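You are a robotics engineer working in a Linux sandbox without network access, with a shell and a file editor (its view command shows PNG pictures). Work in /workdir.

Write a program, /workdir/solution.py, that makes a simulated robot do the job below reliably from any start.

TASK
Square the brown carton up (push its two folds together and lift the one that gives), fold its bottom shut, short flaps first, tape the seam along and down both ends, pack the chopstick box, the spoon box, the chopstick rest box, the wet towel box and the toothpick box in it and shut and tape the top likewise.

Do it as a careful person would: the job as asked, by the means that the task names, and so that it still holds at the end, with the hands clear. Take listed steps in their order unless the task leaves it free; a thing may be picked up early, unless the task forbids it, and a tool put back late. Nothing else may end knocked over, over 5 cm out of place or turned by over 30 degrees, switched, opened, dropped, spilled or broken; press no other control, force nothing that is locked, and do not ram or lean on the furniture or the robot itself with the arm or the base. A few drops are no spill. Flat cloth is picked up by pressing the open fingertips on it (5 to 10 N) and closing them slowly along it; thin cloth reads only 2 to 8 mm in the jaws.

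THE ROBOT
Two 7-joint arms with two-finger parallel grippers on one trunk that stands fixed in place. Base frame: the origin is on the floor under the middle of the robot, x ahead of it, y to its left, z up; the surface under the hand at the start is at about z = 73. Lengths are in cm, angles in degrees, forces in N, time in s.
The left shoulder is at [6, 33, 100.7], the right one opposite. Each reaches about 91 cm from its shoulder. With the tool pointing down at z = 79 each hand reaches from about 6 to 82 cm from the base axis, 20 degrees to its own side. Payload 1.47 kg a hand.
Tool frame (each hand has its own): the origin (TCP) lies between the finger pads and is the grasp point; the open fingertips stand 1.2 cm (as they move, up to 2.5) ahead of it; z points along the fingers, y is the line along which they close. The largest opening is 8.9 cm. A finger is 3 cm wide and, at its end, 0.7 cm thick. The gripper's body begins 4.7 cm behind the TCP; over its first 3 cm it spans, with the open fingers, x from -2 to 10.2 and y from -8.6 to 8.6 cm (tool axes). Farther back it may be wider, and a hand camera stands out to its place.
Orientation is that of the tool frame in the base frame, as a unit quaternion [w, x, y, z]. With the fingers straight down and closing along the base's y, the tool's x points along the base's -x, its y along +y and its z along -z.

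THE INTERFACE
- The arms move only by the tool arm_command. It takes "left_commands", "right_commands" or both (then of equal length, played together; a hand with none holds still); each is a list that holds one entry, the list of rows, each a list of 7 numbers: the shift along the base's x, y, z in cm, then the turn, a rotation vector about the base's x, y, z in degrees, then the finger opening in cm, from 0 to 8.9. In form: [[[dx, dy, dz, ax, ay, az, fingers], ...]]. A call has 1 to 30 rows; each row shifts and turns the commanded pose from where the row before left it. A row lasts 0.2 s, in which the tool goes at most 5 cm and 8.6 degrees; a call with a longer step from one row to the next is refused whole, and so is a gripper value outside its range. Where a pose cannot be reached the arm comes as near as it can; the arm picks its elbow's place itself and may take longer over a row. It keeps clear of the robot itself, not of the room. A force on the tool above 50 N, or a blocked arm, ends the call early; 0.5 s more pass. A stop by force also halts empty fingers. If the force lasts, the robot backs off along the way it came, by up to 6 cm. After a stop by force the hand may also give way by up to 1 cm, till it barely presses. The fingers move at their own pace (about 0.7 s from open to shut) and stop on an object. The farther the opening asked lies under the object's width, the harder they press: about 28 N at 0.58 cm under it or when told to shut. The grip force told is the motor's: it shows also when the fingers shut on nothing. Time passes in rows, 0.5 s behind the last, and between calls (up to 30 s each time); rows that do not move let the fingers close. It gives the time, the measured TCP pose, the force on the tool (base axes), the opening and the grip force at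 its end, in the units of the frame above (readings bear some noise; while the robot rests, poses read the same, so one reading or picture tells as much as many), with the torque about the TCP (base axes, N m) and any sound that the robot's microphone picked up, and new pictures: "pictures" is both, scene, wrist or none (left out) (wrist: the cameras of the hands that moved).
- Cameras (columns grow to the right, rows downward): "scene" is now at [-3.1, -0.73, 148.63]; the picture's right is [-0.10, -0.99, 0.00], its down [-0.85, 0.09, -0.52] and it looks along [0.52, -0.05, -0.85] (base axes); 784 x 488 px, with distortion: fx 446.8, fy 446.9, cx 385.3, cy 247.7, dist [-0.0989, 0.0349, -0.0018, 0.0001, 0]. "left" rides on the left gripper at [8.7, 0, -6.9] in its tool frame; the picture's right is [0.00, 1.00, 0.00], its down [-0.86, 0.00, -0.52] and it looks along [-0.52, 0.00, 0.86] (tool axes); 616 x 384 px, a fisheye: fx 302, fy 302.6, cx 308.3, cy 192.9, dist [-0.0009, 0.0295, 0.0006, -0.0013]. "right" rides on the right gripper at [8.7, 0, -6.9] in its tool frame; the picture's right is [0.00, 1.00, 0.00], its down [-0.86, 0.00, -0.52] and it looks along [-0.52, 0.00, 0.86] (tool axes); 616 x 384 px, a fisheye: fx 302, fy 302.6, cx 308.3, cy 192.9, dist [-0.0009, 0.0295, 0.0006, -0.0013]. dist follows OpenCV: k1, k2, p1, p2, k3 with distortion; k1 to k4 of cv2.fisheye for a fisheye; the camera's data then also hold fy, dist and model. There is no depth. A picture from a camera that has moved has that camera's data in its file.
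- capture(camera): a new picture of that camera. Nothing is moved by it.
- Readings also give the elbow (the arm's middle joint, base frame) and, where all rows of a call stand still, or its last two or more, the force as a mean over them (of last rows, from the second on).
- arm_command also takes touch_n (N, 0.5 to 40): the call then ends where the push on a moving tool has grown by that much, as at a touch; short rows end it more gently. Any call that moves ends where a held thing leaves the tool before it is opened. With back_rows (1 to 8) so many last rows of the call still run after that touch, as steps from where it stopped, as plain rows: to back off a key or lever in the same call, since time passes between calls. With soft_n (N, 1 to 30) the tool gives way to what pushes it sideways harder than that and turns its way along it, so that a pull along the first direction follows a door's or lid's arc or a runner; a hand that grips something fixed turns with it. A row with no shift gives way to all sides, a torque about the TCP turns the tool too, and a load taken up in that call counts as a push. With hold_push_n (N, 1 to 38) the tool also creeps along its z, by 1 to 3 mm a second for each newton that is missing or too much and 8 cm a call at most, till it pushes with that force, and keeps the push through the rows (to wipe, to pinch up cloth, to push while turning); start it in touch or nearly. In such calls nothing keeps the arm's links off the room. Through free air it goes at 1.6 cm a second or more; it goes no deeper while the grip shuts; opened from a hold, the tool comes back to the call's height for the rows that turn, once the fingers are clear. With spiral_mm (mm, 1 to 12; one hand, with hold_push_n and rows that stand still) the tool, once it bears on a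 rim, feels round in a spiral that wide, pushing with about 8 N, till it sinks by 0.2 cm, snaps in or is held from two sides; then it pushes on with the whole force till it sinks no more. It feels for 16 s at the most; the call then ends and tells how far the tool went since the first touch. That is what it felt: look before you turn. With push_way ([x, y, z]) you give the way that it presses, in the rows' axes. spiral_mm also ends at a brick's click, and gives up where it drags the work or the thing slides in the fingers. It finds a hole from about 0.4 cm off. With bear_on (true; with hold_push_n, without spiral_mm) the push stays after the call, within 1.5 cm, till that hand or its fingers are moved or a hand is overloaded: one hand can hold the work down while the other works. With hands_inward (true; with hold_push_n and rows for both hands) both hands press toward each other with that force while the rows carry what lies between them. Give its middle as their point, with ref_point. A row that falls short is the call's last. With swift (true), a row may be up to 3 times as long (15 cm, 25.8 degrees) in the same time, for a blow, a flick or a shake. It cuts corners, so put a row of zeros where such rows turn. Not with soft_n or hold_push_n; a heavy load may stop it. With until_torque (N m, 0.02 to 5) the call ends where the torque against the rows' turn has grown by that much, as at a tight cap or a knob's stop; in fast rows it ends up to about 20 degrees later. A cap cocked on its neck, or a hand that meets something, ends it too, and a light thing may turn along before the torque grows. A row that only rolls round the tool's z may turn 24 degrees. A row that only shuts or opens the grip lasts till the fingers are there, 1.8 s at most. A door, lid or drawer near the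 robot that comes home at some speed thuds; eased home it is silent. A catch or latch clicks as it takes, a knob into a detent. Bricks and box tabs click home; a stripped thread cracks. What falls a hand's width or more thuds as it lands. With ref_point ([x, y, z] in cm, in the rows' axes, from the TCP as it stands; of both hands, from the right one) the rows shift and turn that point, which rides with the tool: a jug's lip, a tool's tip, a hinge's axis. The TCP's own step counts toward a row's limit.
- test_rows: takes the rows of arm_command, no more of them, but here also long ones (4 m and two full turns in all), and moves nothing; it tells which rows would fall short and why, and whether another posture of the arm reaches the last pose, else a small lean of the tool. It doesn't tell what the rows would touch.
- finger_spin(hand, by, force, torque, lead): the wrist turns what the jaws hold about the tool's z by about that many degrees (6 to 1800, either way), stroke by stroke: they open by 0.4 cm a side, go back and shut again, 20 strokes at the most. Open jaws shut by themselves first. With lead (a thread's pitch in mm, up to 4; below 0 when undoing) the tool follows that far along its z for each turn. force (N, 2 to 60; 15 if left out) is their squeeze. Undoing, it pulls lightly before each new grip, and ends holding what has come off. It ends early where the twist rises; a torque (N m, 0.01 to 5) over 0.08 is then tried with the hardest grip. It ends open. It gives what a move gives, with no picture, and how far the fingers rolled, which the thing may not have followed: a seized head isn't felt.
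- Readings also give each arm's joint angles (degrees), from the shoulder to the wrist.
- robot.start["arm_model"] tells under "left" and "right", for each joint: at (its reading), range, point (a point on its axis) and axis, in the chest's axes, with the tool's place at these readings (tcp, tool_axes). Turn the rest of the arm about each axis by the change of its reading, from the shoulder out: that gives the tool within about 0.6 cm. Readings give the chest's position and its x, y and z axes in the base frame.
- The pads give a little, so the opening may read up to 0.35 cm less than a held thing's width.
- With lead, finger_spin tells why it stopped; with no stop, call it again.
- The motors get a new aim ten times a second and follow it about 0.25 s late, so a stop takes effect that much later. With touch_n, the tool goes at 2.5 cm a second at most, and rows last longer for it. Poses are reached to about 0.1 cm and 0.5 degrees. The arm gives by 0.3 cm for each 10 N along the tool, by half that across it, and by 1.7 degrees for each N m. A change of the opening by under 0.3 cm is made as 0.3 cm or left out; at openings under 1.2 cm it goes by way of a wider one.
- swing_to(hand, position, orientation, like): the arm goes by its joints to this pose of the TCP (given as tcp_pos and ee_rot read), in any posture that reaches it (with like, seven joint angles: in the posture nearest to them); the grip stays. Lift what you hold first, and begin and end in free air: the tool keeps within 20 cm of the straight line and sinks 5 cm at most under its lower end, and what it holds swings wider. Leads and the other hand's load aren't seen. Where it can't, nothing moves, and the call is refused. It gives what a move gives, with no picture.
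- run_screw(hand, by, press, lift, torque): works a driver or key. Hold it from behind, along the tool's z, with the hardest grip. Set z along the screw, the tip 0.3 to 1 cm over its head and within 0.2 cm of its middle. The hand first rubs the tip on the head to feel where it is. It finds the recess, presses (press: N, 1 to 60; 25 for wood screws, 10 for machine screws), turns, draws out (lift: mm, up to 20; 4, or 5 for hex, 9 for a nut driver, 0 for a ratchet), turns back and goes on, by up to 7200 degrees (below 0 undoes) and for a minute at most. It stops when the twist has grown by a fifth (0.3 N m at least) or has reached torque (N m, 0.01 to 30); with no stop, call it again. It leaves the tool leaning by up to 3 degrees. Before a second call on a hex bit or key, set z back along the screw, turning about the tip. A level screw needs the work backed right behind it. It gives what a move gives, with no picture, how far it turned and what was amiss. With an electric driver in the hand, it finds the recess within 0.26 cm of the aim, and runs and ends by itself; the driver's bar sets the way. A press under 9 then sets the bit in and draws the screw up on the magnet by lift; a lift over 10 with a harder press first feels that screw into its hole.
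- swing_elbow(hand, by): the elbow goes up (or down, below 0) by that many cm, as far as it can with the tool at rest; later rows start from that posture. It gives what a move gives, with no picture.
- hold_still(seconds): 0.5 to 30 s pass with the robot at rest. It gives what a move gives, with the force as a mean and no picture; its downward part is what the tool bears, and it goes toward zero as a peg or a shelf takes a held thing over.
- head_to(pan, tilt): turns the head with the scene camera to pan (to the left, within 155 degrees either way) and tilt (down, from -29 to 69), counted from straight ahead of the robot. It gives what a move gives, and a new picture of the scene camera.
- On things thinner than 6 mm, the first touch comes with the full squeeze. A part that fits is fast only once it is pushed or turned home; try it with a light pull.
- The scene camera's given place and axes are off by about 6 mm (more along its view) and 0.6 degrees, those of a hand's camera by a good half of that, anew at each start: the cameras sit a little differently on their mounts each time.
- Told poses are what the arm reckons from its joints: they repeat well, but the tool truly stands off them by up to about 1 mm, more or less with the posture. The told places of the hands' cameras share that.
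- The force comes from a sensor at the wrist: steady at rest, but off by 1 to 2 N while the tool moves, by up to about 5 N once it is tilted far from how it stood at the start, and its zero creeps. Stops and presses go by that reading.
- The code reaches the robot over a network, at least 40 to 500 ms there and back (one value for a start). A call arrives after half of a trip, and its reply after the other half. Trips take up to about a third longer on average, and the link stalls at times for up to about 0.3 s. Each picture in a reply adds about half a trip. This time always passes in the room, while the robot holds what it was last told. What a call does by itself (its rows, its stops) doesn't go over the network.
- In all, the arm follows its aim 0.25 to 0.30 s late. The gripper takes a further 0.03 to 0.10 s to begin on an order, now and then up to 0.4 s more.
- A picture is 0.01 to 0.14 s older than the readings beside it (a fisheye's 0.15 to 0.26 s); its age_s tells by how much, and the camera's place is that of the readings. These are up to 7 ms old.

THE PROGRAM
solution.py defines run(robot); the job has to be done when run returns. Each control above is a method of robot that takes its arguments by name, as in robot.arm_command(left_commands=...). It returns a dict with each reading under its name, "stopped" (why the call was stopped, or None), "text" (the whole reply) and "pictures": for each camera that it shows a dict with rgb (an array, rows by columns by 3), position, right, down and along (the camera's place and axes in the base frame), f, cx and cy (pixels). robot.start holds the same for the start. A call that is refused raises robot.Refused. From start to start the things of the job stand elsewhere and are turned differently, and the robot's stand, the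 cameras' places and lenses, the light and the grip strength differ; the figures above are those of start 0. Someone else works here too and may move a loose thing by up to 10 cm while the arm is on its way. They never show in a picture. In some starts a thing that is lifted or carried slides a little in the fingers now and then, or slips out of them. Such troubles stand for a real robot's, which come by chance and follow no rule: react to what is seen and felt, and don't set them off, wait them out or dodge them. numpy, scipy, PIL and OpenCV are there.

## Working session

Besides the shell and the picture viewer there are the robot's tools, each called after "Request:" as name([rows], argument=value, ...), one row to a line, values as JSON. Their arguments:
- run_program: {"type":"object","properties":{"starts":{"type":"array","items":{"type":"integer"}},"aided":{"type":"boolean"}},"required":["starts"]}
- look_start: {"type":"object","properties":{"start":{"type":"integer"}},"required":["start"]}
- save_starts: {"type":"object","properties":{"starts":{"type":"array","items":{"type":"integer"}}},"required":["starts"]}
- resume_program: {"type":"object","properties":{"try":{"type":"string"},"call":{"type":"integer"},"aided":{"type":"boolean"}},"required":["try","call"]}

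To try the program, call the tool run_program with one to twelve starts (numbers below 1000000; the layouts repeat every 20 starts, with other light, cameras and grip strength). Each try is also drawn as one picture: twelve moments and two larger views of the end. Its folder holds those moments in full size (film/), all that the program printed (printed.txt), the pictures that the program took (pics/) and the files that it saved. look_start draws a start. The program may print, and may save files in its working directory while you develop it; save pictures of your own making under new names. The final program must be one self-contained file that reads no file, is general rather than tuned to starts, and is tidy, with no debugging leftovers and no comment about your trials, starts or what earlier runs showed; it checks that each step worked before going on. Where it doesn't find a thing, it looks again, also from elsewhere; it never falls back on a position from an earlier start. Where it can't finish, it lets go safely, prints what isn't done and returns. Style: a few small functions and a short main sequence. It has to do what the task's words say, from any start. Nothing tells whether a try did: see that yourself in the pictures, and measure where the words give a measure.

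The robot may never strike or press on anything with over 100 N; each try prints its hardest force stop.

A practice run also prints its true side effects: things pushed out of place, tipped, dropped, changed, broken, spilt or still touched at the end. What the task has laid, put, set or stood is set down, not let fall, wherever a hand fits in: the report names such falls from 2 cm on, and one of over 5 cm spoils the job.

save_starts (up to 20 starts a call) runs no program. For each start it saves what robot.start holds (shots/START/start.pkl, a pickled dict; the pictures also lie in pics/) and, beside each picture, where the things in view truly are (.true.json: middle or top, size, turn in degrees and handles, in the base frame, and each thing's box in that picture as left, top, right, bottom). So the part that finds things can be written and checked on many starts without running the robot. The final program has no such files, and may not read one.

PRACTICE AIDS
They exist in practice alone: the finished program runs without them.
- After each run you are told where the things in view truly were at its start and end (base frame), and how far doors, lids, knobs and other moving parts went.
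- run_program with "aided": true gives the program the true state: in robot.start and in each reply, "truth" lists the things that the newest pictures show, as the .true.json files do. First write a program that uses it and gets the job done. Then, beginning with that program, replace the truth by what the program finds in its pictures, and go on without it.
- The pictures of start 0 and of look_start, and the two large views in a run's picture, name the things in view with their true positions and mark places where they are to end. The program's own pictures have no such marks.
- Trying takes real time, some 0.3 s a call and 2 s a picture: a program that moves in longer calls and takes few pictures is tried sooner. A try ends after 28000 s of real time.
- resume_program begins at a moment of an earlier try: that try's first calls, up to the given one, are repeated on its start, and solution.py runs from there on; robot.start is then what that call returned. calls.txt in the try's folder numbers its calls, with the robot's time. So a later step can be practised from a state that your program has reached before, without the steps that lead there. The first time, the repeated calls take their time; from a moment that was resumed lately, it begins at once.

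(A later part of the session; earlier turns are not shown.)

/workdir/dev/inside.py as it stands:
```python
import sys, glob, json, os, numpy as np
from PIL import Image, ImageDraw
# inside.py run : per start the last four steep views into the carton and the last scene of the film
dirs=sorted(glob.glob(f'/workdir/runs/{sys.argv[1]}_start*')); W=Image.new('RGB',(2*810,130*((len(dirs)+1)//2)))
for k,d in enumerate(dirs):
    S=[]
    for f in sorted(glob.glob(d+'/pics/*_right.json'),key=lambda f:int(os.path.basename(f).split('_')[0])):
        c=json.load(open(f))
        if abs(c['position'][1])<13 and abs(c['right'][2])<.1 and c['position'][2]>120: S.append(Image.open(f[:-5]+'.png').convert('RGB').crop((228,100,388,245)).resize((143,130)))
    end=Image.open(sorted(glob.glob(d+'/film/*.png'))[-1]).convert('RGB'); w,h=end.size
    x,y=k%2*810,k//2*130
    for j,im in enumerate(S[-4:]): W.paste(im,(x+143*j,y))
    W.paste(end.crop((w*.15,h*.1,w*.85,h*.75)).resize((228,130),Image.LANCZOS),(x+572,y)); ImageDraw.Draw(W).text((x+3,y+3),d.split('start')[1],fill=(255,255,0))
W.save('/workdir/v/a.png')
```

View /workdir/v/a.png

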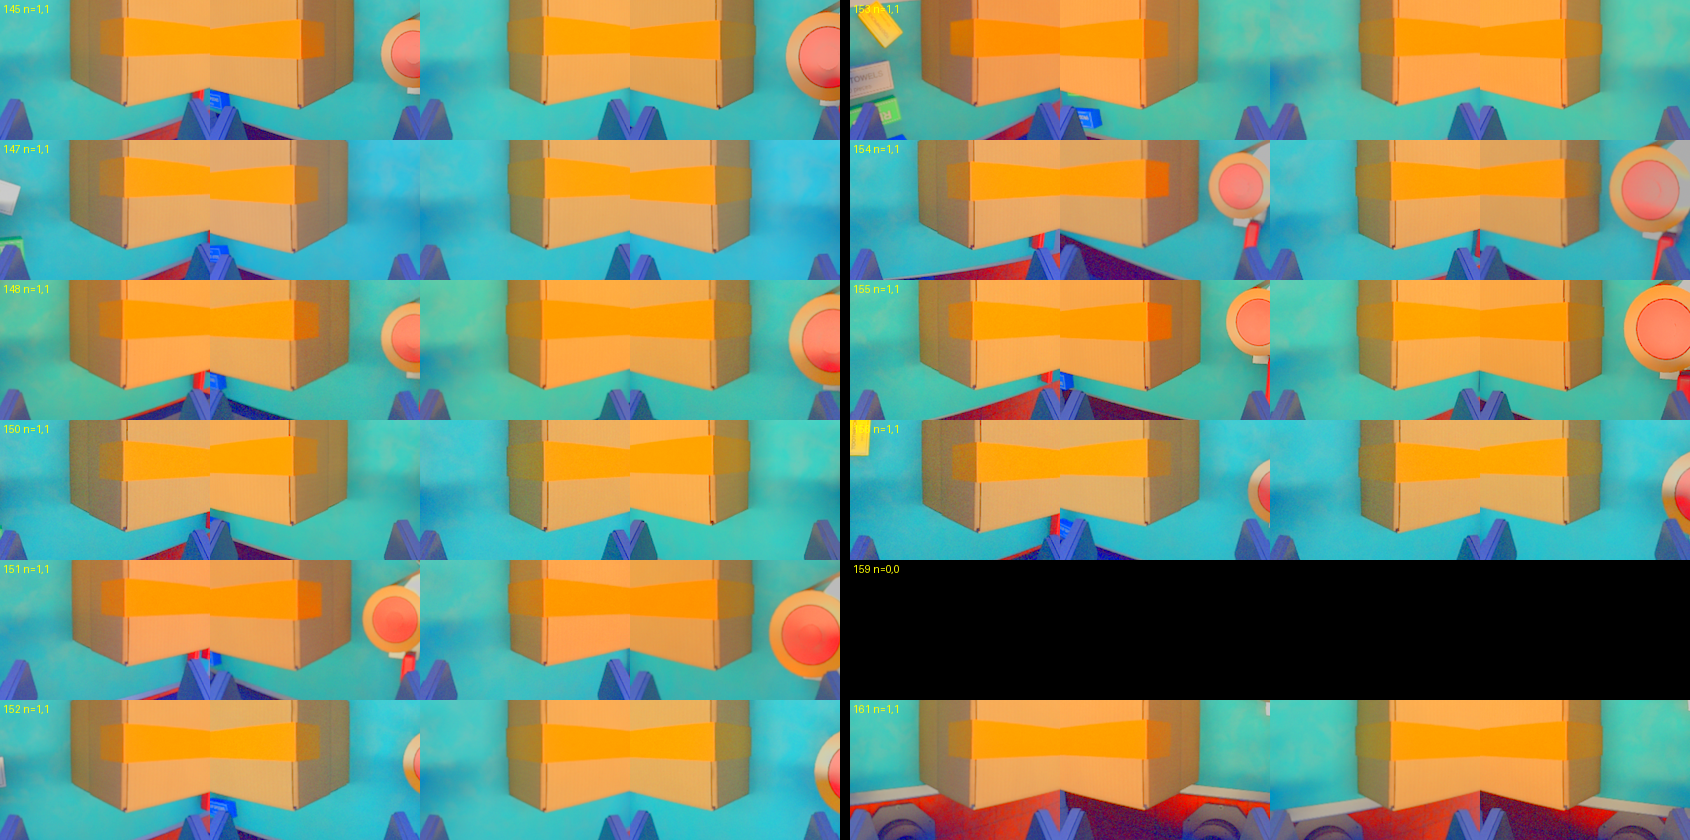

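```bash
cd /workdir; python3 dev/inside.py 059
```

```text
(no output)
```

View /workdir/v/a.png

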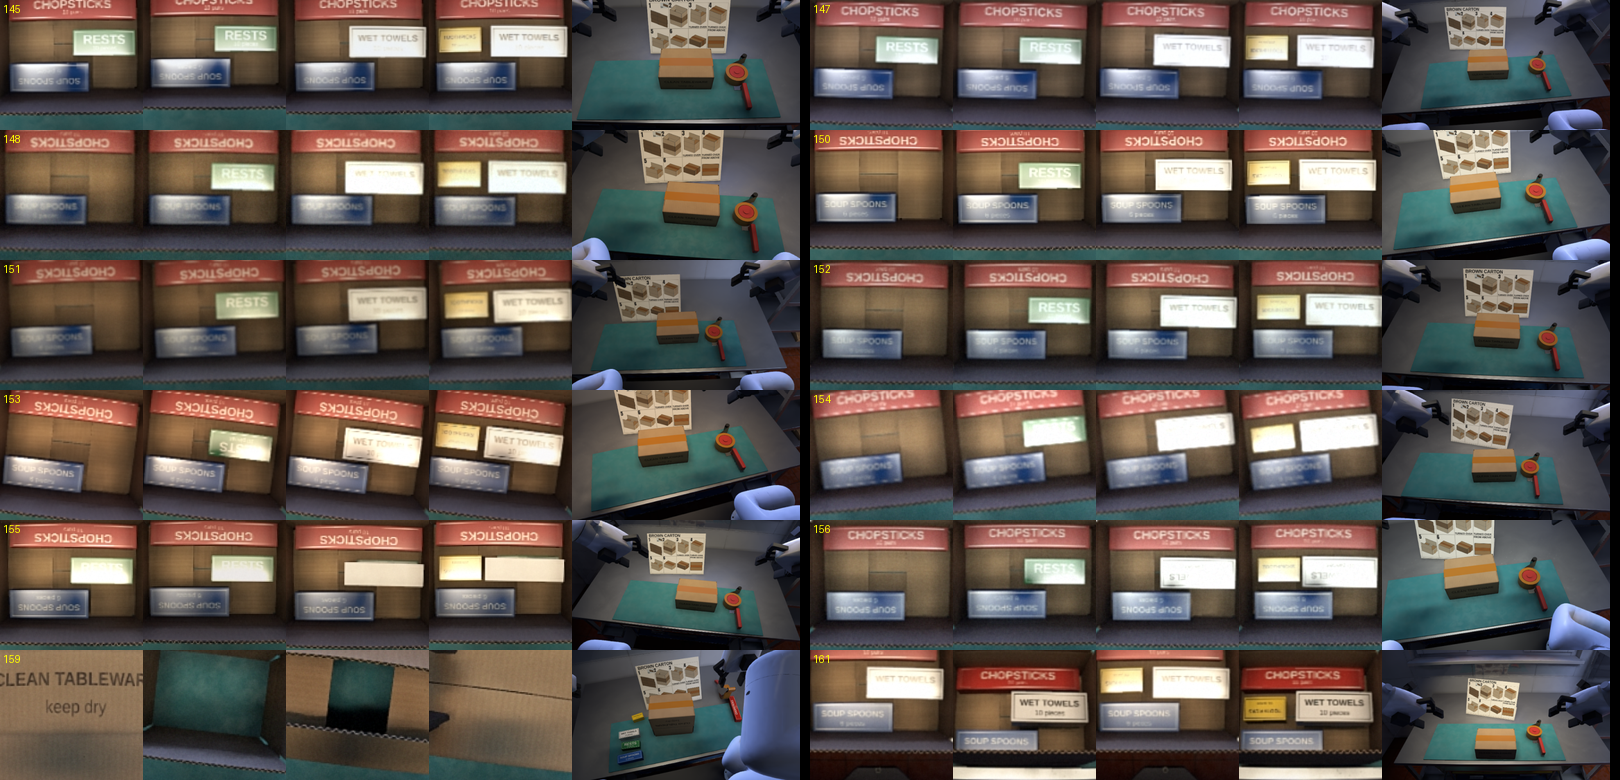

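```bash
cd /workdir; cat dev/gun.py; cat runs/059_start159/printed.txt | tail -30; ls runs/059_start159/pics | tail -50 | grep png | tr '\n' ' '
```

```text
# Handling the tape gun

def gun_grip(gun, opening, up=0, ahead=.8):
    """Waypoint with the jaws round the handle of the lying gun."""
    heading = rot(Z, gun.yaw)[:, 0]
    return gun.place + heading * ahead + Z * (3 + up), frame(-Z, heading), opening


def tipped(gun, pitch):
    """Waypoint that holds the gun's handle raised while its nose rests on the board."""
    place, axes, _ = gun_grip(gun, 0, 18.4 * sin(pitch) + 3.1 * (cos(pitch) - 1))
    return place, axes @ rot(Y, -pitch), 0


def wielding(gun, pose):
    """Way that tips the gun up on its nose and turns it round, right of the carton, toward the side from which it works."""
    turn = [(Pose(pose.place + vec(2, -27, 0) - 6 * rot(Z, yaw)[:, 0], yaw), np.interp(yaw, [90, 160], [30, 66]))
            for yaw in np.linspace(gun.yaw, 160, 19)]
    stand, pitch = turn[0]
    tip = [(Pose(gun.place + (stand.place - gun.place) * share ** 2, gun.yaw), pitch * share) for share in np.arange(1, 12) / 12]
    return [tipped(*stage) for stage in tip + turn]


def roller_in_hand(body):
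    """Where the roller lies in the tool's frame, judged by the dark ring on the reel right before the hand's camera."""
    picture, (tcp, axes) = body.look('right'), body.pose('right')
    shade = np.log(blur(picture['rgb'][..., 0], 1.5) + 8)
    dark = np.minimum(cv2.morphologyEx(shade, cv2.MORPH_BLACKHAT, np.ones((21, 21))), .5)
    points = np.array([(3.5 * cos(a), 3.5 * sin(a), 0) for a in range(70, 291, 5)] + [(11.4, 6, 2.5)])
    seat, rng = vec(7.3, -2.6, -2.5, 0), np.random.default_rng(0)
    for width in (9, 6, 4, 3, 2, 1.5, 1):
        seats = seat + rng.uniform(-width, width, (4000, 4)) * [.17, .08, .15, 2]
        spots = seats[:, None, :3] + points @ Rotation.from_rotvec(-seats[:, 3:] * Y, degrees=True).as_matrix()
        scores = cv2.remap(blur(dark, width), pixels(picture, tcp + spots[:, :-1] @ axes.T), None, cv2.INTER_LINEAR).mean(1)
        seat = seats[scores.argmax()]
    require(scores.max() > .27, 'the tape gun does not sit right in the jaws')
    return spots[scores.argmax(), -1]


def take_gun(body, gun, pose, work):
    """Slide the jaws up the handle as far as the reel and wield the gun; tell where its roller seemed to lie when gripped."""
    heading, opening = rot(Z, gun.yaw)[:, 0], (6, 4)[body.failures % 2]
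    body.prepare('right', [viewpoints('right', gun, heading)[0], gun_grip(gun, 6), *wielding(gun, pose)[5::6], *work], swivel=60)
    gun = approach(body, 'right', gun, lambda gun: [gun_grip(gun, opening, up, -1.5) for up in (14, 11)], heading)
    require(not body.go('right', gun_grip(gun, opening, .6, -1.5), step=.6, touch_n=5), 'something is in the way of the handle')
    body.grip('right', 2.8)
    body.go('right', *[gun_grip(gun, 2.8, .6, a) for a in (1.6, 1.6, .8)], gun_grip(gun, 2.8), step=.6)
    require(1.7 < body.grip('right', 0) < 2.7, 'the handle is not in the jaws')
    dbg(body, 'grip', body.state['right_finger_force'])
    seat = roller_in_hand(body)
    dbg(body, 'gun')
    body.go('right', *wielding(gun, pose), step=1.5, holding=True)
    dbg(body, 'gun')
    body.nudge('right', Z * 4, step=2, holding=True)
    return seat


def put_gun(body, home, pose):
    """Turn the gun back and lay it down where it was at first."""
    way = [shifted(waypoint, Z * .7) for waypoint in wielding(home, pose)[::-1]]
    require(not body.go('right', shifted(way[0], Z * 4), holding=True, touch_n=15), 'something is in the way of the tape gun')
    body.go('right', *way[:-6], step=1.5, holding=True)
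    body.go('right', *way[-6:], gun_grip(home, 0, .7), gun_grip(home, 0, -1), step=.4, touch_n=7)
    dbg(body, 'gun down', body.aim['right'][0][2] - gun_grip(home, 0)[0][2])
    body.grip('right', 6)
    body.retire('right')


def shift_gun(body, stages, descent):
    """Take the gun by its handle as it lies, lead it through stages (its place and axes) and lower it through more till it rests."""
    lying = stages[0][1]
    heading, pitch = lying[:, 0], np.degrees(np.arcsin(max(lying[2, 0], 0)))

    def way(camera, lean):
        axes = rot(np.cross(heading, Z), pitch + camera * lean) @ frame(-Z, heading * camera)
        held = [(place - 4 * turn[:, 0], turn @ lying.T @ axes, 0) for place, turn in stages + descent]
        return [(held[0][0] - axes[:, 2] * back, axes, (7.5, 7.5, 5)[body.failures % 3]) for back in (13, 0)] + held[1:]

    grips = [(camera, lean) for camera in (1, -1) for lean in (0, 20, 38)]
    way = way(*min(grips, key=lambda grip: body.plan('right', way(*grip))[0] - 8 * grip[0] + grip[1] / 2))
    body.prepare('right', way)
    body.go('right', way[0])
    body.go('right', way[1], step=.6, touch_n=5)
    require(1.7 < body.grip('right', 0) < 3.9, 'the handle is not in the jaws')
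    dbg(body, 'gun')
    body.go('right', *way[2:-len(descent)], step=1.5, turn=5, holding=True)
    dbg(body, 'gun')
    body.go('right', *way[-len(descent):], step=.4, touch_n=8)
    dbg(body, 'shifted', body.aim['right'][0][2] - way[-1][0][2])
    body.grip('right', 5.5)
    body.nudge('right', body.aim['right'][1][:, 2] * -7, step=1)
    body.retire('right')


def homeward(gun, attitude, home, pose):
    """Stages that carry the gun clear of the carton, and stages that lower it at home, on an arc round its sagging nose."""
    roll, pitch, height, _ = ATTITUDES[attitude]
    yaw = home.yaw if abs(gun.yaw) < 110 else 30 * np.sign(gun.yaw)
    level = max(gun.place[2], BOARD + size(pose.thing)[2] * (gun.place[1] > pose.place[1] - 13))
    start, clear = [vec(*place[:2], level + 22) for place in (gun.place, pose.place - 32 * Y)]
    arc = [home.place + rot(Z, yaw) @ vec(22.5 * (1 - cos(sag)), 0, 22.5 * sin(sag) + height - 1) for sag in (58, 42, 28, 14, 0)]
    stages = [(place, gun_axes(gun.yaw, pitch, roll)) for place in (.85 * start + .15 * clear, clear)]
    stages += [(place, gun_axes(yaw, pitch, roll)) for place in (clear, *arc)]
    return stages[:4], stages[4:]


def righting(attitude, home):
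    """Stages that roll the gun a quarter turn nearer to lying on its back, and the stage that sets it down."""
    roll, pitch, height, _ = ATTITUDES[attitude]
    if roll == 180:
        stages = [(home.place + Z * up, gun_axes(0, -47, turn)) for up, turn in ((17.5, 180), (17.5, 275), (12, 275))]
    else:
        stages = [(home.place + Z * (height * cos(tip) + up), rot(Z, pitch) @ rot(X, tip) @ gun_axes(0, pitch, roll))
                  for up, tip in ((1, 0), (3.5, 45), (1, 45))]
    return stages[:2], stages[2:]


def tidy_gun(body, board, home, pose):
    """See to it that the gun lies on its back in its own place, bringing it there first and then rolling it; return its pose."""
    for _ in range(8):
        attitude, gun = find_gun(body, board, pose)
        roll, pitch, height, _ = ATTITUDES[attitude]
        astray = np.linalg.norm(gun.place - home.place) + abs(gun.yaw - home.yaw) / 8
        if roll == 0 and astray < 6:
            return gun
        stages, descent = homeward(gun, attitude, home, pose) if roll == 0 or astray > 12 else righting(attitude, home)
        shift_gun(body, [(gun.place + Z * height, gun_axes(gun.yaw, pitch, roll)), *stages], descent)
    raise Trouble('the tape gun does not stay in its place')
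seal: stopped in row 5 (right hand): the held thing left the tool; the commanded pose is now the measured one
seal: the handle is not in the jaws
seal: the handle is not in the jaws
seal: the handle is not in the jaws
seal: the handle is not in the jaws
seal: the handle is not in the jaws
seal: the handle is not in the jaws
seal: the handle is not in the jaws
Stopped, as seal failed 8 times. Not done: taping the bottom, laying it on its side, standing it upright, packing the chopstick box, packing the spoon box, packing the chopstick rest box, packing the wet towel box, packing the toothpick box, folding the top, taping the top and putting the gun back
255_scene.png 259_right.png 261_scene.png 265_right.png 267_scene.png 277_scene.png 281_right.png 283_scene.png 287_right.png 289_scene.png 299_scene.png 303_right.png 305_scene.png 309_right.png 311_scene.png 320_scene.png 324_right.png 326_scene.png 330_right.png 332_scene.png 338_scene.png 342_right.png 344_scene.png 348_right.png 350_scene.png 
```

```bash
cd /workdir; cat dev/base.py dev/see.py; sed -n 165,260p runs/059_start159/calls.txt
```

```text
"""Square up a flat carton, fold and tape its bottom, pack five boxes into it, and fold and tape its top.

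Lengths are in cm, angles in degrees and forces in N. A waypoint is a TCP position, the tool's axes and an opening.
A pose is a thing's place on the board and its turn about the vertical. "Along" the carton is to the robot's left,
"across" it is away from the robot.
"""
import re
from collections import namedtuple
from contextlib import suppress
from functools import lru_cache, partial

import cv2
import numpy as np
from scipy.spatial.transform import Rotation

X, Y, Z = np.eye(3)
HANDS = ('left', 'right')
SIDE = {'left': 1, 'right': -1}
BOARD = 73.8
SHOULDER = {hand: np.array([6, 33 * side, 100.7]) for hand, side in SIDE.items()}


class Trouble(Exception):
    """A step did not work."""


class OutOfReach(Trouble):
    """An arm cannot take a pose."""


def require(condition, trouble):
    if not condition:
        raise Trouble(trouble)


# Geometry

def vec(*a):
    return np.array(a, float)


def unit(v):
    return np.asarray(v, float) / np.linalg.norm(v)


def sin(a):
    return np.sin(np.radians(a))


def cos(a):
    return np.cos(np.radians(a))


def rot(axis, angle):
    return Rotation.from_rotvec(angle * unit(axis), degrees=True).as_matrix()


def frame(along, camera):
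    """Tool axes with the fingers along one direction and the hand camera toward another."""
    z = unit(along)
    x = unit(camera - z * (camera @ z))
    return np.column_stack([x, np.cross(z, x), z])


def reach(opening):
    """How far the fingertips stand ahead of the TCP."""
    return np.sqrt(30.25 - (opening / 2 - .81) ** 2) - 2.97


def tips(point, axes, opening, x=0, y=0):
    """Waypoint that brings the spot (x, y) of the fingertips' plane to a point."""
    return point - axes @ vec(x, y, reach(opening)), axes, opening


def shifted(waypoint, shift):
    return (waypoint[0] + shift, *waypoint[1:])


def leg(start, end):
    """Shift and rotation vector from one waypoint to another."""
    return end[0] - start[0], Rotation.from_matrix(end[1] @ start[1].T).as_rotvec(degrees=True)


# Moving the robot

class Arm:
    """Kinematics of one arm, for choosing postures."""

    def __init__(self, start, hand):
        model, chest = start['arm_model'][hand], vec(*start['chest position'])
        self.at, self.range = np.array(model['at']), np.array(model['range'])
        self.points, self.axes = model['point'] + chest, [unit(a) for a in model['axis']]
        self.tcp, self.tool = model['tcp'] + chest, np.transpose(model['tool_axes'])

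    def forward(self, q):
        """TCP, tool axes, and the joints' points and axes, for each row of joint angles."""
        turn, shift, points, axes = np.tile(np.eye(3), (len(q), 1, 1)), np.zeros((len(q), 3)), [], []
        for point, axis, angle in zip(self.points, self.axes, (q - self.at).T):
            points.append(turn @ point + shift)
            axes.append(turn @ axis)
            k, a = np.cross(np.eye(3), axis), angle[:, None, None]
            turn = turn @ (np.eye(3) + sin(a) * k + (1 - cos(a)) * (k @ k))
            shift = points[-1] - turn @ point
        return turn @ self.tcp + shift, turn @ self.tool, np.stack(points, 1), np.stack(axes, 1)

    def inverse(self, waypoint, q, rounds):
        """Lead each row of joint angles toward a waypoint; tell which of them got there."""
        low, high = self.range[:, 0] + 2, self.range[:, 1] - 2
        for _ in range(rounds):
            tcp, tool, points, axes = self.forward(q)
            miss = np.c_[waypoint[0] - tcp, 20 * Rotation.from_matrix(waypoint[1] @ tool.transpose(0, 2, 1)).as_rotvec()]
            jac = np.concatenate([np.cross(axes, tcp[:, None] - points), 20 * axes], 2)
            free = jac * np.clip(np.minimum(q - low, high - q) / 20, .05, 1)[..., None]
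            step = np.degrees(free @ np.linalg.solve(jac.transpose(0, 2, 1) @ free + .5 * np.eye(6), miss[..., None]))[..., 0]
            q = np.clip(q + step * np.minimum(1, 20 / (np.abs(step).max(1, keepdims=True) + 1e-9)), low, high)
        return q, np.linalg.norm(miss, axis=1) < .2

    def plan(self, path, now, swivel):
        """Cost and first joint angles of the easiest way through the waypoints, with the third joint within swivel."""
        q = vec(0, 10, 0, 110, 0, 20, 0) + np.random.default_rng(0).uniform(-1, 1, (90, 7)) * [70, 40, 50, 40, 170, 90, 170]
        ways = np.zeros((len(q), 0, 7))
        for i, waypoint in enumerate(path):
            q, ok = self.inverse(waypoint, q, 15 if i else 40)
            if not ok.any():
                return np.inf, None
            q, ways = q[ok], np.concatenate([ways, q[:, None]], 1)[ok]
        height = self.forward(ways.reshape(-1, 7))[2][..., 2].reshape(ways.shape).min(1)
        margin = np.minimum(ways - self.range[:, 0], self.range[:, 1] - ways).min((1, 2))
        cost = (25 - np.minimum(margin, 25) + np.abs(ways).max(1) @ [.03, 0, .03, 0, .04, 0, 0]
                + .1 * np.abs(np.diff(ways, axis=1)).max((1, 2), initial=0) + .005 * np.abs(ways[:, 0] - now).sum(1)
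                + np.maximum(0, 108 - height[:, 3]) + 2 * np.maximum(0, 90 - height[:, 5])
                + 3 * np.maximum(0, np.abs(ways[..., 2]).max(1) - swivel))
        return cost.min(), ways[cost.argmin(), 0]


class Body:
    """The robot, moved through waypoints; it keeps its last readings and pictures and the sounds that it heard."""

    def __init__(self, robot):
        self.robot, self.state, self.heard, self.seen = robot, dict(robot.start), '', {}
        self.failures = 0  # of the present step, which varies its views and grips by it
        self.arms = {h: Arm(robot.start, h) for h in HANDS}
        self.mount = {h: np.zeros(3) for h in HANDS}  # how far each hand's camera sits off its told place
        self.aim = {h: (*self.pose(h), min(self.state[h + '_width'], 8.9)) for h in HANDS}

    def call(self, control, **arguments):
        try:
            reply = control(**arguments)
        except self.robot.Refused as refusal:
            raise Trouble(refusal) from refusal
        self.state.update(reply)
        self.heard += str(reply.get('heard') or '')
        return reply

    def pose(self, hand):
        return vec(*self.state[hand + '_tcp_pos']), Rotation.from_quat(np.roll(self.state[hand + '_ee_rot'], -1)).as_matrix()

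    def force(self, hand):
        return vec(*self.state[hand + '_contact_force'])

    def look(self, camera):
        if camera in HANDS:
            self.wait(.5)
        picture = self.call(self.robot.capture, camera=camera)['pictures'][camera]
        error = self.pose(camera)[1] @ self.mount[camera] if camera in HANDS else 0
        self.seen[camera] = {**picture, 'position': vec(*picture['position']) + error, 'rgb': balanced(picture)}
        return self.seen[camera]

    def wait(self, seconds):
        self.call(self.robot.hold_still, seconds=seconds)

    def grip(self, hand, opening):
        """Move the fingers alone; tell how wide they stand."""
        self.go(hand, *[(*self.aim[hand][:2], opening)] * 3)
        return self.state[hand + '_width']

    def hover(self, hand, waypoint):
        """A pose like the waypoint's, high up on the hand's own side."""
        _, axes, opening = waypoint
        return vec(30, 27 * SIDE[hand], 123) + axes[:, 2] * [14, 10, 4], axes, opening

    def retire(self, *hands):
        """Lift hands straight up and draw them to their own side, each as far as their joints allow."""
        ways = {h: [shifted(self.aim[h], Z * np.clip(108 - self.aim[h][0][2], 0, 30)), self.hover(h, self.aim[h])] for h in hands}
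        for first in (0, 1):
            with suppress(OutOfReach):
                return self.move({h: way[first:] for h, way in ways.items()})

    def holds(self, hand):
        return self.state[hand + '_width'] > self.aim[hand][2] + 1

    def let_go(self):
        """Set down whatever the hands hold, right where they are, and retire them."""
        for hand in filter(self.holds, HANDS):
            with suppress(Trouble):
                self.nudge(hand, Z * (BOARD - self.aim[hand][0][2]), step=.5, touch_n=5)
            self.grip(hand, self.state[hand + '_width'] + 1.5)
        self.retire(*HANDS)

    def plan(self, hand, path, swivel=180):
        return self.arms[hand].plan([self.hover(hand, path[0])] + path, self.state[hand + '_joint angles'], swivel)

    def prepare(self, hand, path, swivel=180):
        """From a retired pose, swing the arm into a posture that suits all of the waypoints."""
        cost, joints = self.plan(hand, path, swivel)
        dbg(self, 'swing', hand, round(cost, 1), None if joints is None else joints.round())
        if joints is None:
            raise OutOfReach(f'the {hand} hand cannot reach its work')
        places, axes = self.arms[hand].forward(np.linspace(self.state[hand + '_joint angles'], joints, 9)[1:])[:2]
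        try:
            self.call(self.robot.swing_to, hand=hand, position=places[-1].tolist(), like=joints.tolist(),
                      orientation=np.roll(Rotation.from_matrix(axes[-1]).as_quat(), 1).tolist())
            self.aim[hand] = (*self.pose(hand), self.aim[hand][2])
        except Trouble:
            dbg(self, 'REFUSED')
            self.go(hand, *[(place, turn, self.aim[hand][2]) for place, turn in zip(places, axes)])

    def move(self, ways, step=4.5, turn=8, holding=False, **options):
        """Lead the hands through their waypoints in step with each other; tell whether a touch ended it."""
        poses, last = [], self.aim
        for stage in zip(*ways.values()):
            legs = {h: leg(last[h], w) for h, w in zip(ways, stage)}
            n = int(np.ceil(max(.1, *(max(np.linalg.norm(d) / step, np.linalg.norm(r) / turn) for d, r in legs.values()))))
            poses += [{h: (last[h][0] + d * k / n, Rotation.from_rotvec(r * k / n, degrees=True).as_matrix() @ last[h][1], w[2])
                       for (h, (d, r)), w in zip(legs.items(), stage)} for k in range(1, n + 1)]
            last = poses[-1]
        while poses:
            batch, poses = poses[:30], poses[30:]
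            rows = {h + '_commands': [[np.r_[(*leg(a[h], b[h]), b[h][2])].tolist() for a, b in zip([self.aim] + batch, batch)]] for h in ways}
            stopped = self.call(self.robot.arm_command, **rows, **options)['stopped']
            if not stopped:
                self.aim.update(batch[-1])
                self.check_arrival(ways)
                continue
            row = min(int((re.findall(r'row (\d+)', stopped) or [len(batch)])[0]), len(batch)) - 1
            self.aim.update({h: (*self.pose(h), batch[row][h][2]) for h in ways})
            if 'as much as was asked' in stopped:
                return True
            dbg(self, 'STOP', stopped[:90])
            if 'left the tool' not in stopped or holding:
                raise Trouble(stopped)
            return self.move({h: [p[h] for p in batch[row:] + poses] for h in ways}, step + .01, turn + .01, **options)
        return False

    def check_arrival(self, hands):
        for hand in hands:
            shift, turn = map(np.linalg.norm, leg(self.pose(hand), self.aim[hand]))
            if max(shift, turn / 4) > 2.2 + .15 * np.linalg.norm(self.force(hand)):
                dbg(self, 'SHORT', self.aim[hand][0], shift, turn, self.state[hand + '_joint angles'], self.state['text'][:400])
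                self.aim.update({h: (*self.pose(h), self.aim[h][2]) for h in hands})
                raise OutOfReach(f'the {hand} hand fell short of its aim')

    def go(self, hand, *way, **options):
        return self.move({hand: way}, **options)

    def both(self, pairs, **options):
        """Lead both hands through pairs of waypoints."""
        return self.move(dict(zip(HANDS, zip(*pairs))), turn=4, **options)

    def nudge(self, hand, *shifts, **options):
        return self.go(hand, *[shifted(self.aim[hand], shift) for shift in shifts], **options)

    def press(self, hand, way, force, stiffness=25, most=2, rest=0):
        """Creep along a direction until the hand pushes that hard; tell how far it went."""
        gone = 0
        for _ in range(10):
            missing = force + (self.force(hand) - rest) @ way
            step = min(missing / stiffness, most - gone)
            if abs(missing) < .1 * force + .3 or abs(step) < .01:
                break
            gone += step
            self.nudge(hand, way * step, step=.3)
        dbg(self, 'press', hand, force, force - missing, gone)
        require(missing < .45 * force, f'the {hand} hand feels nothing to press on')
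        return gone


# What the things look like

Thing = namedtuple('Thing', 'name colour parts')
Pose = namedtuple('Pose', 'place yaw thing', defaults=[None])
# Middle and half range of the hue, and the least saturation.
COLOURS = {'teal': (181, 24, .2), 'brown': (36, 19, .19), 'red': (0, 16, .3), 'orange': (14, 29, .5), 'amber': (33, 14, .44),
           'yellow': (52, 14, .4), 'green': (122, 36, .15), 'blue': (226, 20, .35)}


def block(x, y, z, foot=(0, 0, 0)):
    """Corners of a block that stands on a point."""
    return np.array([(a * x / 2, b * y / 2, c) for a in (-1, 1) for b in (-1, 1) for c in (0, z)]) + foot


def ring(radius, angles, *heights):
    """Points round the axis of the tape gun's reel."""
    return np.array([(7.6 + radius * cos(a), 2.6 + radius * sin(a), z) for a in angles for z in heights])


def carton(across, height, along=24.2):
    return Thing('carton', 'brown', [block(across, along, height)])


MAT = Thing('board', 'teal', [block(35, 92, 0)])
FLAT, TUBE, STANDING = carton(27.2, .9, 41), carton(27.2, 17.6), carton(17.6, 27.2)
HALF_SHUT, LYING, SHUT = carton(17.6, 18.7), carton(18.7, 17.6), carton(17.6, 10.3)
GUN = Thing('tape gun', 'orange', [block(12.8, 2.2, 3.2, (-4.8, 0, 1.4)), ring(5.3, range(0, 360, 15), .5, 5.5)])
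BOXES = [Thing('chopstick box', 'red', [block(22.5, 4.2, 3)]), Thing('spoon box', 'blue', [block(14, 5, 3.6)]),
         Thing('chopstick rest box', 'green', [block(11, 4.5, 3)]), Thing('wet towel box', 'white', [block(12.5, 5, 3.6)]),
         Thing('toothpick box', 'yellow', [block(7.5, 4.2, 3.2)])]
# How the gun can lie: its roll, pitch and height, and the colours that some of its points then show from above.
TREAD = [('amber', np.r_[ring(5.3, range(230, 330, 20), -1.6, 1.6), [(19, -3, 0), (17, -2, 0), (15, 0, 0)]])]
ATTITUDES = {'on its back': (0, 0, 3, [('red', ring(2, range(0, 360, 45), 2.5)), ('amber', ring(4.5, range(0, 360, 20), 2.5))]),
             'upside down': (180, 0, 3, [('grey', [(x, y - x / 8, -2.8) for x in (2, 5, 8, 11) for y in (.3, 3)]),
                                         ('amber', ring(4.5, range(30, 160, 12), -2.5))]),
             'on reel and handle': (-90, 17, 5.4, TREAD), 'on reel and nose': (-90, -47, 13, TREAD)}


def size(thing):
    return np.ptp(thing.parts[0], axis=0)


def corners(pose):
    return pose.place + np.concatenate(pose.thing.parts) @ rot(Z, pose.yaw).T


# Reading pictures

def pixels(picture, points):
    """Where points of the base frame show in a picture; -1 where they do not."""
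    q = (points - picture['position']) @ np.transpose([picture['right'], picture['down'], picture['along']])
    k, ahead = picture.get('dist', np.zeros(5)), q[..., 2:] > .3 * np.linalg.norm(q, axis=-1, keepdims=True)
    spot = q[..., :2] / np.where(ahead, q[..., 2:], 1)
    r = np.linalg.norm(spot, axis=-1, keepdims=True) + 1e-9
    if picture.get('model') == 'fisheye':
        spot *= np.arctan(r) / r * np.polyval([*k[::-1], 1], np.arctan(r) ** 2)
    else:
        spot = spot * np.polyval([k[4], k[1], k[0], 1], r * r) + 2 * spot * (spot @ [[k[3]], [k[2]]]) + r * r * [k[3], k[2]]
    spot = spot * [picture['f'], picture.get('fy', picture['f'])] + [picture['cx'], picture['cy']]
    return np.where(ahead, spot, -1).astype(np.float32)


def blur(image, width):
    return cv2.GaussianBlur(np.float32(image), (0, 0), width)


def tint(picture, colour):
    """How much each pixel looks like a colour, from 0 to 1; plain is neither red nor amber, and grey not teal either."""
    if colour in ('plain', 'grey'):
        return np.clip(1 - tint(picture, 'red') - tint(picture, 'amber') - (colour == 'grey') * tint(picture, 'teal'), 0, 1)
    hue, saturation, value = cv2.split(cv2.cvtColor(blur(picture['rgb'], .7), cv2.COLOR_RGB2HSV))
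    if colour == 'white':
        teal = tint(picture, 'teal') * value
        board = (blur(teal * value, 20) + 255) / (blur(teal, 20) + 1)
        return np.clip((value / board - 1.15) / .35, 0, 1) * np.clip((.38 - saturation) / .1, 0, 1)
    middle, spread, least = COLOURS[colour]
    margins = (spread - abs((hue - middle + 180) % 360 - 180)) / 8, (saturation - least) / .12, (value - 18) / 12
    return np.clip(np.add(margins, .5), 0, 1).prod(0)


def balanced(picture):
    """A picture's pixels without the colour cast that the board shows."""
    board = picture['rgb'][tint(picture, 'teal') > .7]
    cast = np.median(board, 0) / [.58, 1, 1.02] if len(board) > 3000 else np.ones(3)
    return np.float32(picture['rgb'] * (cast[1] / cast))


def plan_view(picture, colour, middle, cell, half):
    """The picture laid out on the level plane through a point: the colour's tint, a shade that is 1 for the colour,
    0 for the board and a half for all else, and which cells are in view."""
    own = tint(picture, colour)
    layers = np.dstack([own, own if colour == 'teal' else (own + 1 - tint(picture, 'teal')) / 2, np.ones_like(own)])
    columns, rows = [np.arange(-n, n + 1) * cell for n in np.broadcast_to(half, 2)]
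    spots = pixels(picture, middle + rows[:, None, None] * Y + columns[:, None] * X)
    own, shade, seen = cv2.split(cv2.remap(np.float32(layers), spots, None, cv2.INTER_LINEAR))
    return own, shade, cv2.erode(seen, np.ones((5, 5)))


def silhouette(picture, pose, middle, cell, half):
    """The cells of a plan view that a thing covers."""
    mask, eye = np.zeros((2 * half + 1,) * 2, np.uint8), picture['position'] - middle
    for part in pose.thing.parts:
        rays = pose.place + part @ rot(Z, pose.yaw).T - picture['position']
        outline = cv2.convexHull(np.float32((eye - rays * eye[2] / rays[:, 2:])[:, :2] / cell + half))
        cv2.fillConvexPoly(mask, np.int32(outline * 16), 1, cv2.LINE_8, 4)
    return np.float32(mask)


def bounds(pose):
    """The point above a thing's place at the height of its top, and a radius that holds its silhouette."""
    points = np.concatenate(pose.thing.parts)
    return pose.place + Z * points[:, 2].max(), 1.3 * np.linalg.norm(points, axis=1).max()


def match(picture, guess, span=(14, 14), turns=range(-30, 31, 5), cell=.5):
    """The pose within a span and some turns of a guess at which a thing's silhouette stands out best, and its score."""
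    middle, radius = bounds(guess)
    half, steps, scores = round(radius / cell) + 9, np.int32(np.divide(span, cell)), []
    own, shade, seen = plan_view(picture, guess.thing.colour, middle, cell, half + steps)
    for turn in turns:
        mask = silhouette(picture, guess._replace(yaw=guess.yaw + turn), middle, cell, half)
        edge = mask - blur(mask, 3)
        fill = cv2.matchTemplate(own, mask, cv2.TM_CCORR) / mask.sum()
        scores.append(cv2.matchTemplate((shade - .5) * seen, edge, cv2.TM_CCORR) / (edge * mask).sum() * np.clip(.3 + fill, 0, 1))
    best, row, column = np.unravel_index(np.argmax(scores), np.shape(scores))
    return Pose(guess.place + vec(*([column, row] - steps), 0) * cell, guess.yaw + turns[best], guess.thing), np.max(scores)


def fit(picture, pose, cell=.1):
    """Fit a thing's outline, which may swell or shrink, to the edges near it; return the pose and a quality from 0 to 1."""
    for window in (16, 10):
        middle, radius = bounds(pose)
        half, offsets = round(radius / cell) + 20, np.arange(-window, window + 1)
        own, shade, seen = plan_view(picture, pose.thing.colour, middle, cell, half)
        mask = silhouette(picture, pose, middle, cell, half)
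        rim = np.concatenate(cv2.findContours(np.uint8(mask), cv2.RETR_EXTERNAL, cv2.CHAIN_APPROX_NONE)[0])[::3, 0]
        normals = -np.dstack(np.gradient(blur(mask, 4))[::-1])[rim[:, 1], rim[:, 0]]
        normals /= np.linalg.norm(normals, axis=1, keepdims=True) + 1e-9
        rays, arms = np.float32(rim[:, None] + offsets[:, None] * normals[:, None]), (rim - half) * cell
        profiles = cv2.remap(blur(shade, 1.5), rays, None, cv2.INTER_LINEAR)
        drops = (profiles[:, :-4] - profiles[:, 4:]) * cv2.remap(seen, rays, None, cv2.INTER_NEAREST)[:, 4:]
        misses, strength = offsets[2:-2][drops.argmax(1)] * cell, np.clip(drops.max(1) / .3, 0, 1) ** 2
        slopes = np.c_[normals, np.radians(arms[:, 0] * normals[:, 1] - arms[:, 1] * normals[:, 0]), (normals @ rot(Z, pose.yaw)[:2, :2]) ** 2]
        weights = strength
        for tolerance in (1, .7, .5, .3, .2, .2):
            change = np.linalg.solve(slopes.T * weights @ slopes + np.diag([.3, .3, .01, 20, 20]), slopes.T * weights @ misses)
            weights = strength / (1 + ((misses - slopes @ change) / tolerance) ** 4)
        pose = Pose(pose.place + vec(*change[:2], 0), pose.yaw + change[2], pose.thing)
    return pose, weights.mean() * min(1, .3 + np.average(own, weights=mask))


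def locate(picture, guess):
    """The best fit of a thing's outline, searched for just short of a guess, just beyond it and widely round it."""
    starts = [match(picture, guess._replace(place=guess.place + X * off), span)[0] for off, span in ((-2, (2, 3)), (2, (2, 3)), (0, (14, 14)))]
    return max((fit(picture, start) for start in starts), key=lambda fitted: fitted[1])


def showing(picture, colour, pose):
    """The square centimetres of a thing's silhouette in which a colour shows, as a mask."""
    middle, radius = bounds(pose)
    return silhouette(picture, pose, middle, 1, round(radius)) * (plan_view(picture, colour, middle, 1, round(radius))[0] > .7)


def gun_axes(yaw, pitch, roll):
    return rot(Z, yaw) @ rot(Y, -pitch) @ rot(X, roll)


def gun_marks(attitude):
    """Groups of points on and beside the gun in some attitude, each with the colour that it shows."""
    roll, pitch, height, marks = ATTITUDES[attitude]
    marks = [(colour, points @ gun_axes(0, pitch, roll).T + Z * height) for colour, points in [('red', np.outer(range(-10, -1), X)), *marks]]
    handle = marks[0][1]
    return marks + [('plain', np.r_[handle[::2] + 3.3 * Y, handle[::2] - 3.3 * Y, handle[:2] - 4 * X])]


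def spot_gun(pictures, middle, span):
    """Score, attitude and pose of the gun that fit some pictures best, on the level within a span of a point."""
    @lru_cache(None)
    def layer(colour, height):
        views = [plan_view(picture, colour, middle + Z * height, .5, np.add(span, 20) * 2) for picture in pictures]
        return sum(own * seen for own, _, seen in views) / (sum(seen for *_, seen in views) + .1)

    def fill(colour, points):
        return np.mean([layer(colour, z // 2)[40 + y:y - 40, 40 + x:x - 40] for x, y, z in np.int32(np.round(points * 2))], 0)

    def trial(attitude, yaw):
        fills = [.1 + fill(colour, points @ rot(Z, yaw).T) for colour, points in gun_marks(attitude)]
        scores = blur(np.prod(fills, 0) * fills[0], 1)
        row, column = np.unravel_index(scores.argmax(), scores.shape)
        return scores.max(), attitude, Pose(middle + vec(column / 2 - span[0], row / 2 - span[1], 0), yaw, GUN)

    return max((trial(attitude, yaw) for attitude in ATTITUDES for yaw in range(-172, 188, 4)), key=lambda found: found[0])
165 332.4 s arm_command
166 333.4 s arm_command
167 334.5 s arm_command
168 335.5 s arm_command
169 336.3 s arm_command
170 338.7 s arm_command
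171 339.9 s arm_command
172 343.7 s arm_command
173 345.7 s arm_command
174 346.7 s arm_command
175 347.8 s arm_command
176 351.4 s arm_command
177 360.4 s arm_command
178 362.7 s arm_command
179 362.8 s capture
180 368.9 s swing_to
181 370.9 s arm_command
182 372.0 s hold_still
183 372.1 s capture
184 374.4 s arm_command
185 374.5 s capture
186 379.4 s swing_to
187 382.4 s arm_command
188 383.5 s hold_still
189 383.6 s capture
190 386.9 s arm_command
191 387.0 s capture
192 394.0 s swing_to
193 397.9 s arm_command
194 404.6 s arm_command
195 406.2 s arm_command
196 407.3 s arm_command
197 408.9 s arm_command
198 411.0 s arm_command
199 414.5 s arm_command
200 414.7 s capture
201 417.4 s swing_to
202 419.3 s arm_command
203 420.4 s hold_still
204 420.6 s capture
205 423.4 s arm_command
206 423.5 s capture
207 429.8 s swing_to
208 432.6 s arm_command
209 433.7 s hold_still
210 433.8 s capture
211 436.8 s arm_command
212 436.9 s capture
213 445.1 s swing_to
214 449.2 s arm_command
215 455.8 s arm_command
216 457.2 s arm_command
217 458.3 s arm_command
218 459.7 s arm_command
219 461.8 s arm_command
220 466.0 s arm_command
221 466.1 s capture
222 468.8 s swing_to
223 471.8 s arm_command
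224 472.9 s hold_still
225 473.0 s capture
226 476.2 s arm_command
227 476.3 s capture
228 482.5 s swing_to
229 483.9 s arm_command
230 485.0 s hold_still
231 485.1 s capture
232 486.8 s arm_command
233 486.9 s capture
234 494.4 s swing_to
235 497.8 s arm_command
236 503.7 s arm_command
237 505.4 s arm_command
238 506.3 s arm_command
239 507.7 s arm_command
240 509.7 s arm_command
241 513.1 s arm_command
242 513.2 s capture
243 516.5 s swing_to
244 517.9 s arm_command
245 519.0 s hold_still
246 519.0 s capture
247 520.7 s arm_command
248 520.8 s capture
249 526.0 s swing_to
250 528.0 s arm_command
251 529.1 s hold_still
252 529.2 s capture
253 531.4 s arm_command
254 531.5 s capture
255 539.2 s swing_to
256 543.1 s arm_command
257 549.8 s arm_command
258 551.5 s arm_command
259 552.5 s arm_command
260 553.9 s arm_command
```

```bash
cd /workdir; P=runs/059_start159/pics; ls $P | grep png | tr '\n' ' '; cat dev/find.py; python3 dev/mont.py v/a.png 2 1.2 $P/211_scene.png $P/215_right.png $P/217_scene.png $P/221_right.png
```

```text
000_left.png 000_right.png 000_scene.png 002_scene.png 003_scene.png 008_right.png 013_right.png 017_scene.png 021_right.png 028_scene.png 060_scene.png 061_scene.png 065_right.png 072_scene.png 083_scene.png 087_right.png 094_scene.png 126_scene.png 127_scene.png 131_right.png 142_scene.png 146_right.png 151_right.png 154_scene.png 160_right.png 167_right.png 211_scene.png 215_right.png 217_scene.png 221_right.png 223_scene.png 233_scene.png 237_right.png 239_scene.png 243_right.png 245_scene.png 255_scene.png 259_right.png 261_scene.png 265_right.png 267_scene.png 277_scene.png 281_right.png 283_scene.png 287_right.png 289_scene.png 299_scene.png 303_right.png 305_scene.png 309_right.png 311_scene.png 320_scene.png 324_right.png 326_scene.png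 330_right.png 332_scene.png 338_scene.png 342_right.png 344_scene.png 348_right.png 350_scene.png 

# Looking for things

def viewpoints(hand, pose, camera=X):
    """Waypoints within reach from which a hand's camera looks down on a thing, the steepest view first."""
    points, views = corners(pose), []
    top = (points.max(0) + points.min(0)) * [.5, .5, 0] + Z * points[:, 2].max()
    for slant in (0, -19, 19, 35):
        axes = frame(camera * sin(23 - slant) - Z * cos(23 - slant), camera)
        tcp = top + 32 * (camera * sin(slant) + Z * cos(slant)) - axes @ vec(8.7, 0, -6.9)
        if 26 < np.linalg.norm(tcp - 24.5 * axes[:, 2] - SHOULDER[hand]) < 66:
            views.append((tcp, axes, 8.9))
    require(views, f'the {pose.thing.name} is out of reach')
    return views


def overview(body, hand, pose, number):
    """A picture from one of the viewpoints high above a pose; the hand ends retired."""
    views = viewpoints(hand, pose._replace(place=pose.place + Z * 10))
    view = views[number % len(views)]
    body.prepare(hand, [view])
    body.go(hand, view)
    picture = body.look(hand)
    body.retire(hand)
    return picture


def find(body, guess, sure=.25, hands=('right',), **search):
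    """Search for a thing with the head camera and, unless it shows clearly there, with the hands' cameras too."""
    pictures, poses = [], []
    for camera in ('scene', *hands):
        side = Pose(vec(guess.place[0], 28 * SIDE.get(camera, 0), BOARD), 0, guess.thing)
        pictures.append(overview(body, camera, side, body.failures) if camera in HANDS else body.look(camera))
        poses.append(match(pictures[-1], guess, **search)[0])
        scores = [sum(match(picture, pose, (4, 4), (-6, 0, 6))[1] for picture in pictures) for pose in poses]
        dbg(body, 'find', poses[-1], scores)
        if max(scores) > sure + .1 * body.failures:
            break
    require(max(scores) > .2, f'the {guess.thing.name} is not to be seen')
    return poses[np.argmax(scores)]


def find_gun(body, board, pose):
    """The gun's attitude and pose. Unless it plainly lies on its back on the right, look twice more, also on the carton's top."""
    table, top = (board.place + X * 10, (32, 58)), (on_rim(pose)(0, 0, 0), (16, 20))
    pictures, lane = [body.look('scene')], Pose(board.place + vec(8, -28, 0), 0, GUN)
    score, attitude, gun = spot_gun(pictures, *table)
    dbg(body, 'spot', score, attitude, gun, pictures, board)
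    if score < .6 or attitude != 'on its back' or gun.place[1] > board.place[1] - 20:
        for number in range(2):
            pictures.append(overview(body, 'right', gun if score > .5 else lane, number + body.failures))
            pictures[0] = body.look('scene')
            score, attitude, gun = max((spot_gun(pictures, *level) for level in (table, top)), key=lambda found: found[0])
            dbg(body, 'spot', score, attitude, gun, pictures, board)
    require(score > .3, 'the tape gun is not to be seen')
    return attitude, gun


def survey(body, hand, pose, camera=X):
    """Measure a thing's pose with a hand's camera, changing the view until the outline fits well."""
    for number, least in enumerate((.5, .45, .4, .35, .3)):
        views = viewpoints(hand, pose, camera)
        body.go(hand, views[(number + body.failures // 2) % len(views)])
        found, quality = locate(body.look(hand), pose)
        dbg(body, 'survey', found, quality)
        if quality > least:
            if np.linalg.norm(found.place - pose.place) < 6:
                return found
            pose = found
    raise Trouble(f'the {pose.thing.name} is not where it was seen')


def moved(body, pose):
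    """Whether the board has come to show where the head camera last saw a thing."""
    before = showing(body.seen['scene'], pose.thing.colour, pose)
    bare = np.sum(before * showing(body.look('scene'), 'teal', pose))
    dbg(body, 'bare', pose.thing.name, bare)
    return bare > 3


def approach(body, hand, pose, above, camera=X):
    """Survey a thing and lead the hand to waypoints above it, once more if it has been moved meanwhile."""
    for _ in range(2):
        pose = survey(body, hand, pose, camera)
        body.go(hand, *above(pose))
        if not moved(body, pose):
            break
    return pose


def measure(body, guess):
    """Find the carton and survey it with the right hand, which ends retired."""
    pose = find(body, guess)
    body.prepare('right', viewpoints('right', pose)[:1])
    pose = survey(body, 'right', pose)
    body.retire('right')
    return pose


def calibrate(body, gun):
    """Learn how far the right camera sits off its told place by surveying the gun from two sides; return the gun's pose."""
    body.prepare('right', [viewpoints('right', gun, camera)[0] for camera in (Y, X, -Y)])
    gun = survey(body, 'right', gun, Y)
    body.go('right', viewpoints('right', gun)[0])
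    error = (gun.place - survey(body, 'right', gun, -Y).place) / 2
    if np.linalg.norm(error) < 1:
        body.mount['right'] = error @ body.pose('right')[1]
    dbg(body, 'mount', body.mount['right'] * 10)
    body.go('right', viewpoints('right', gun)[0])
    return gun._replace(place=gun.place - error)
```

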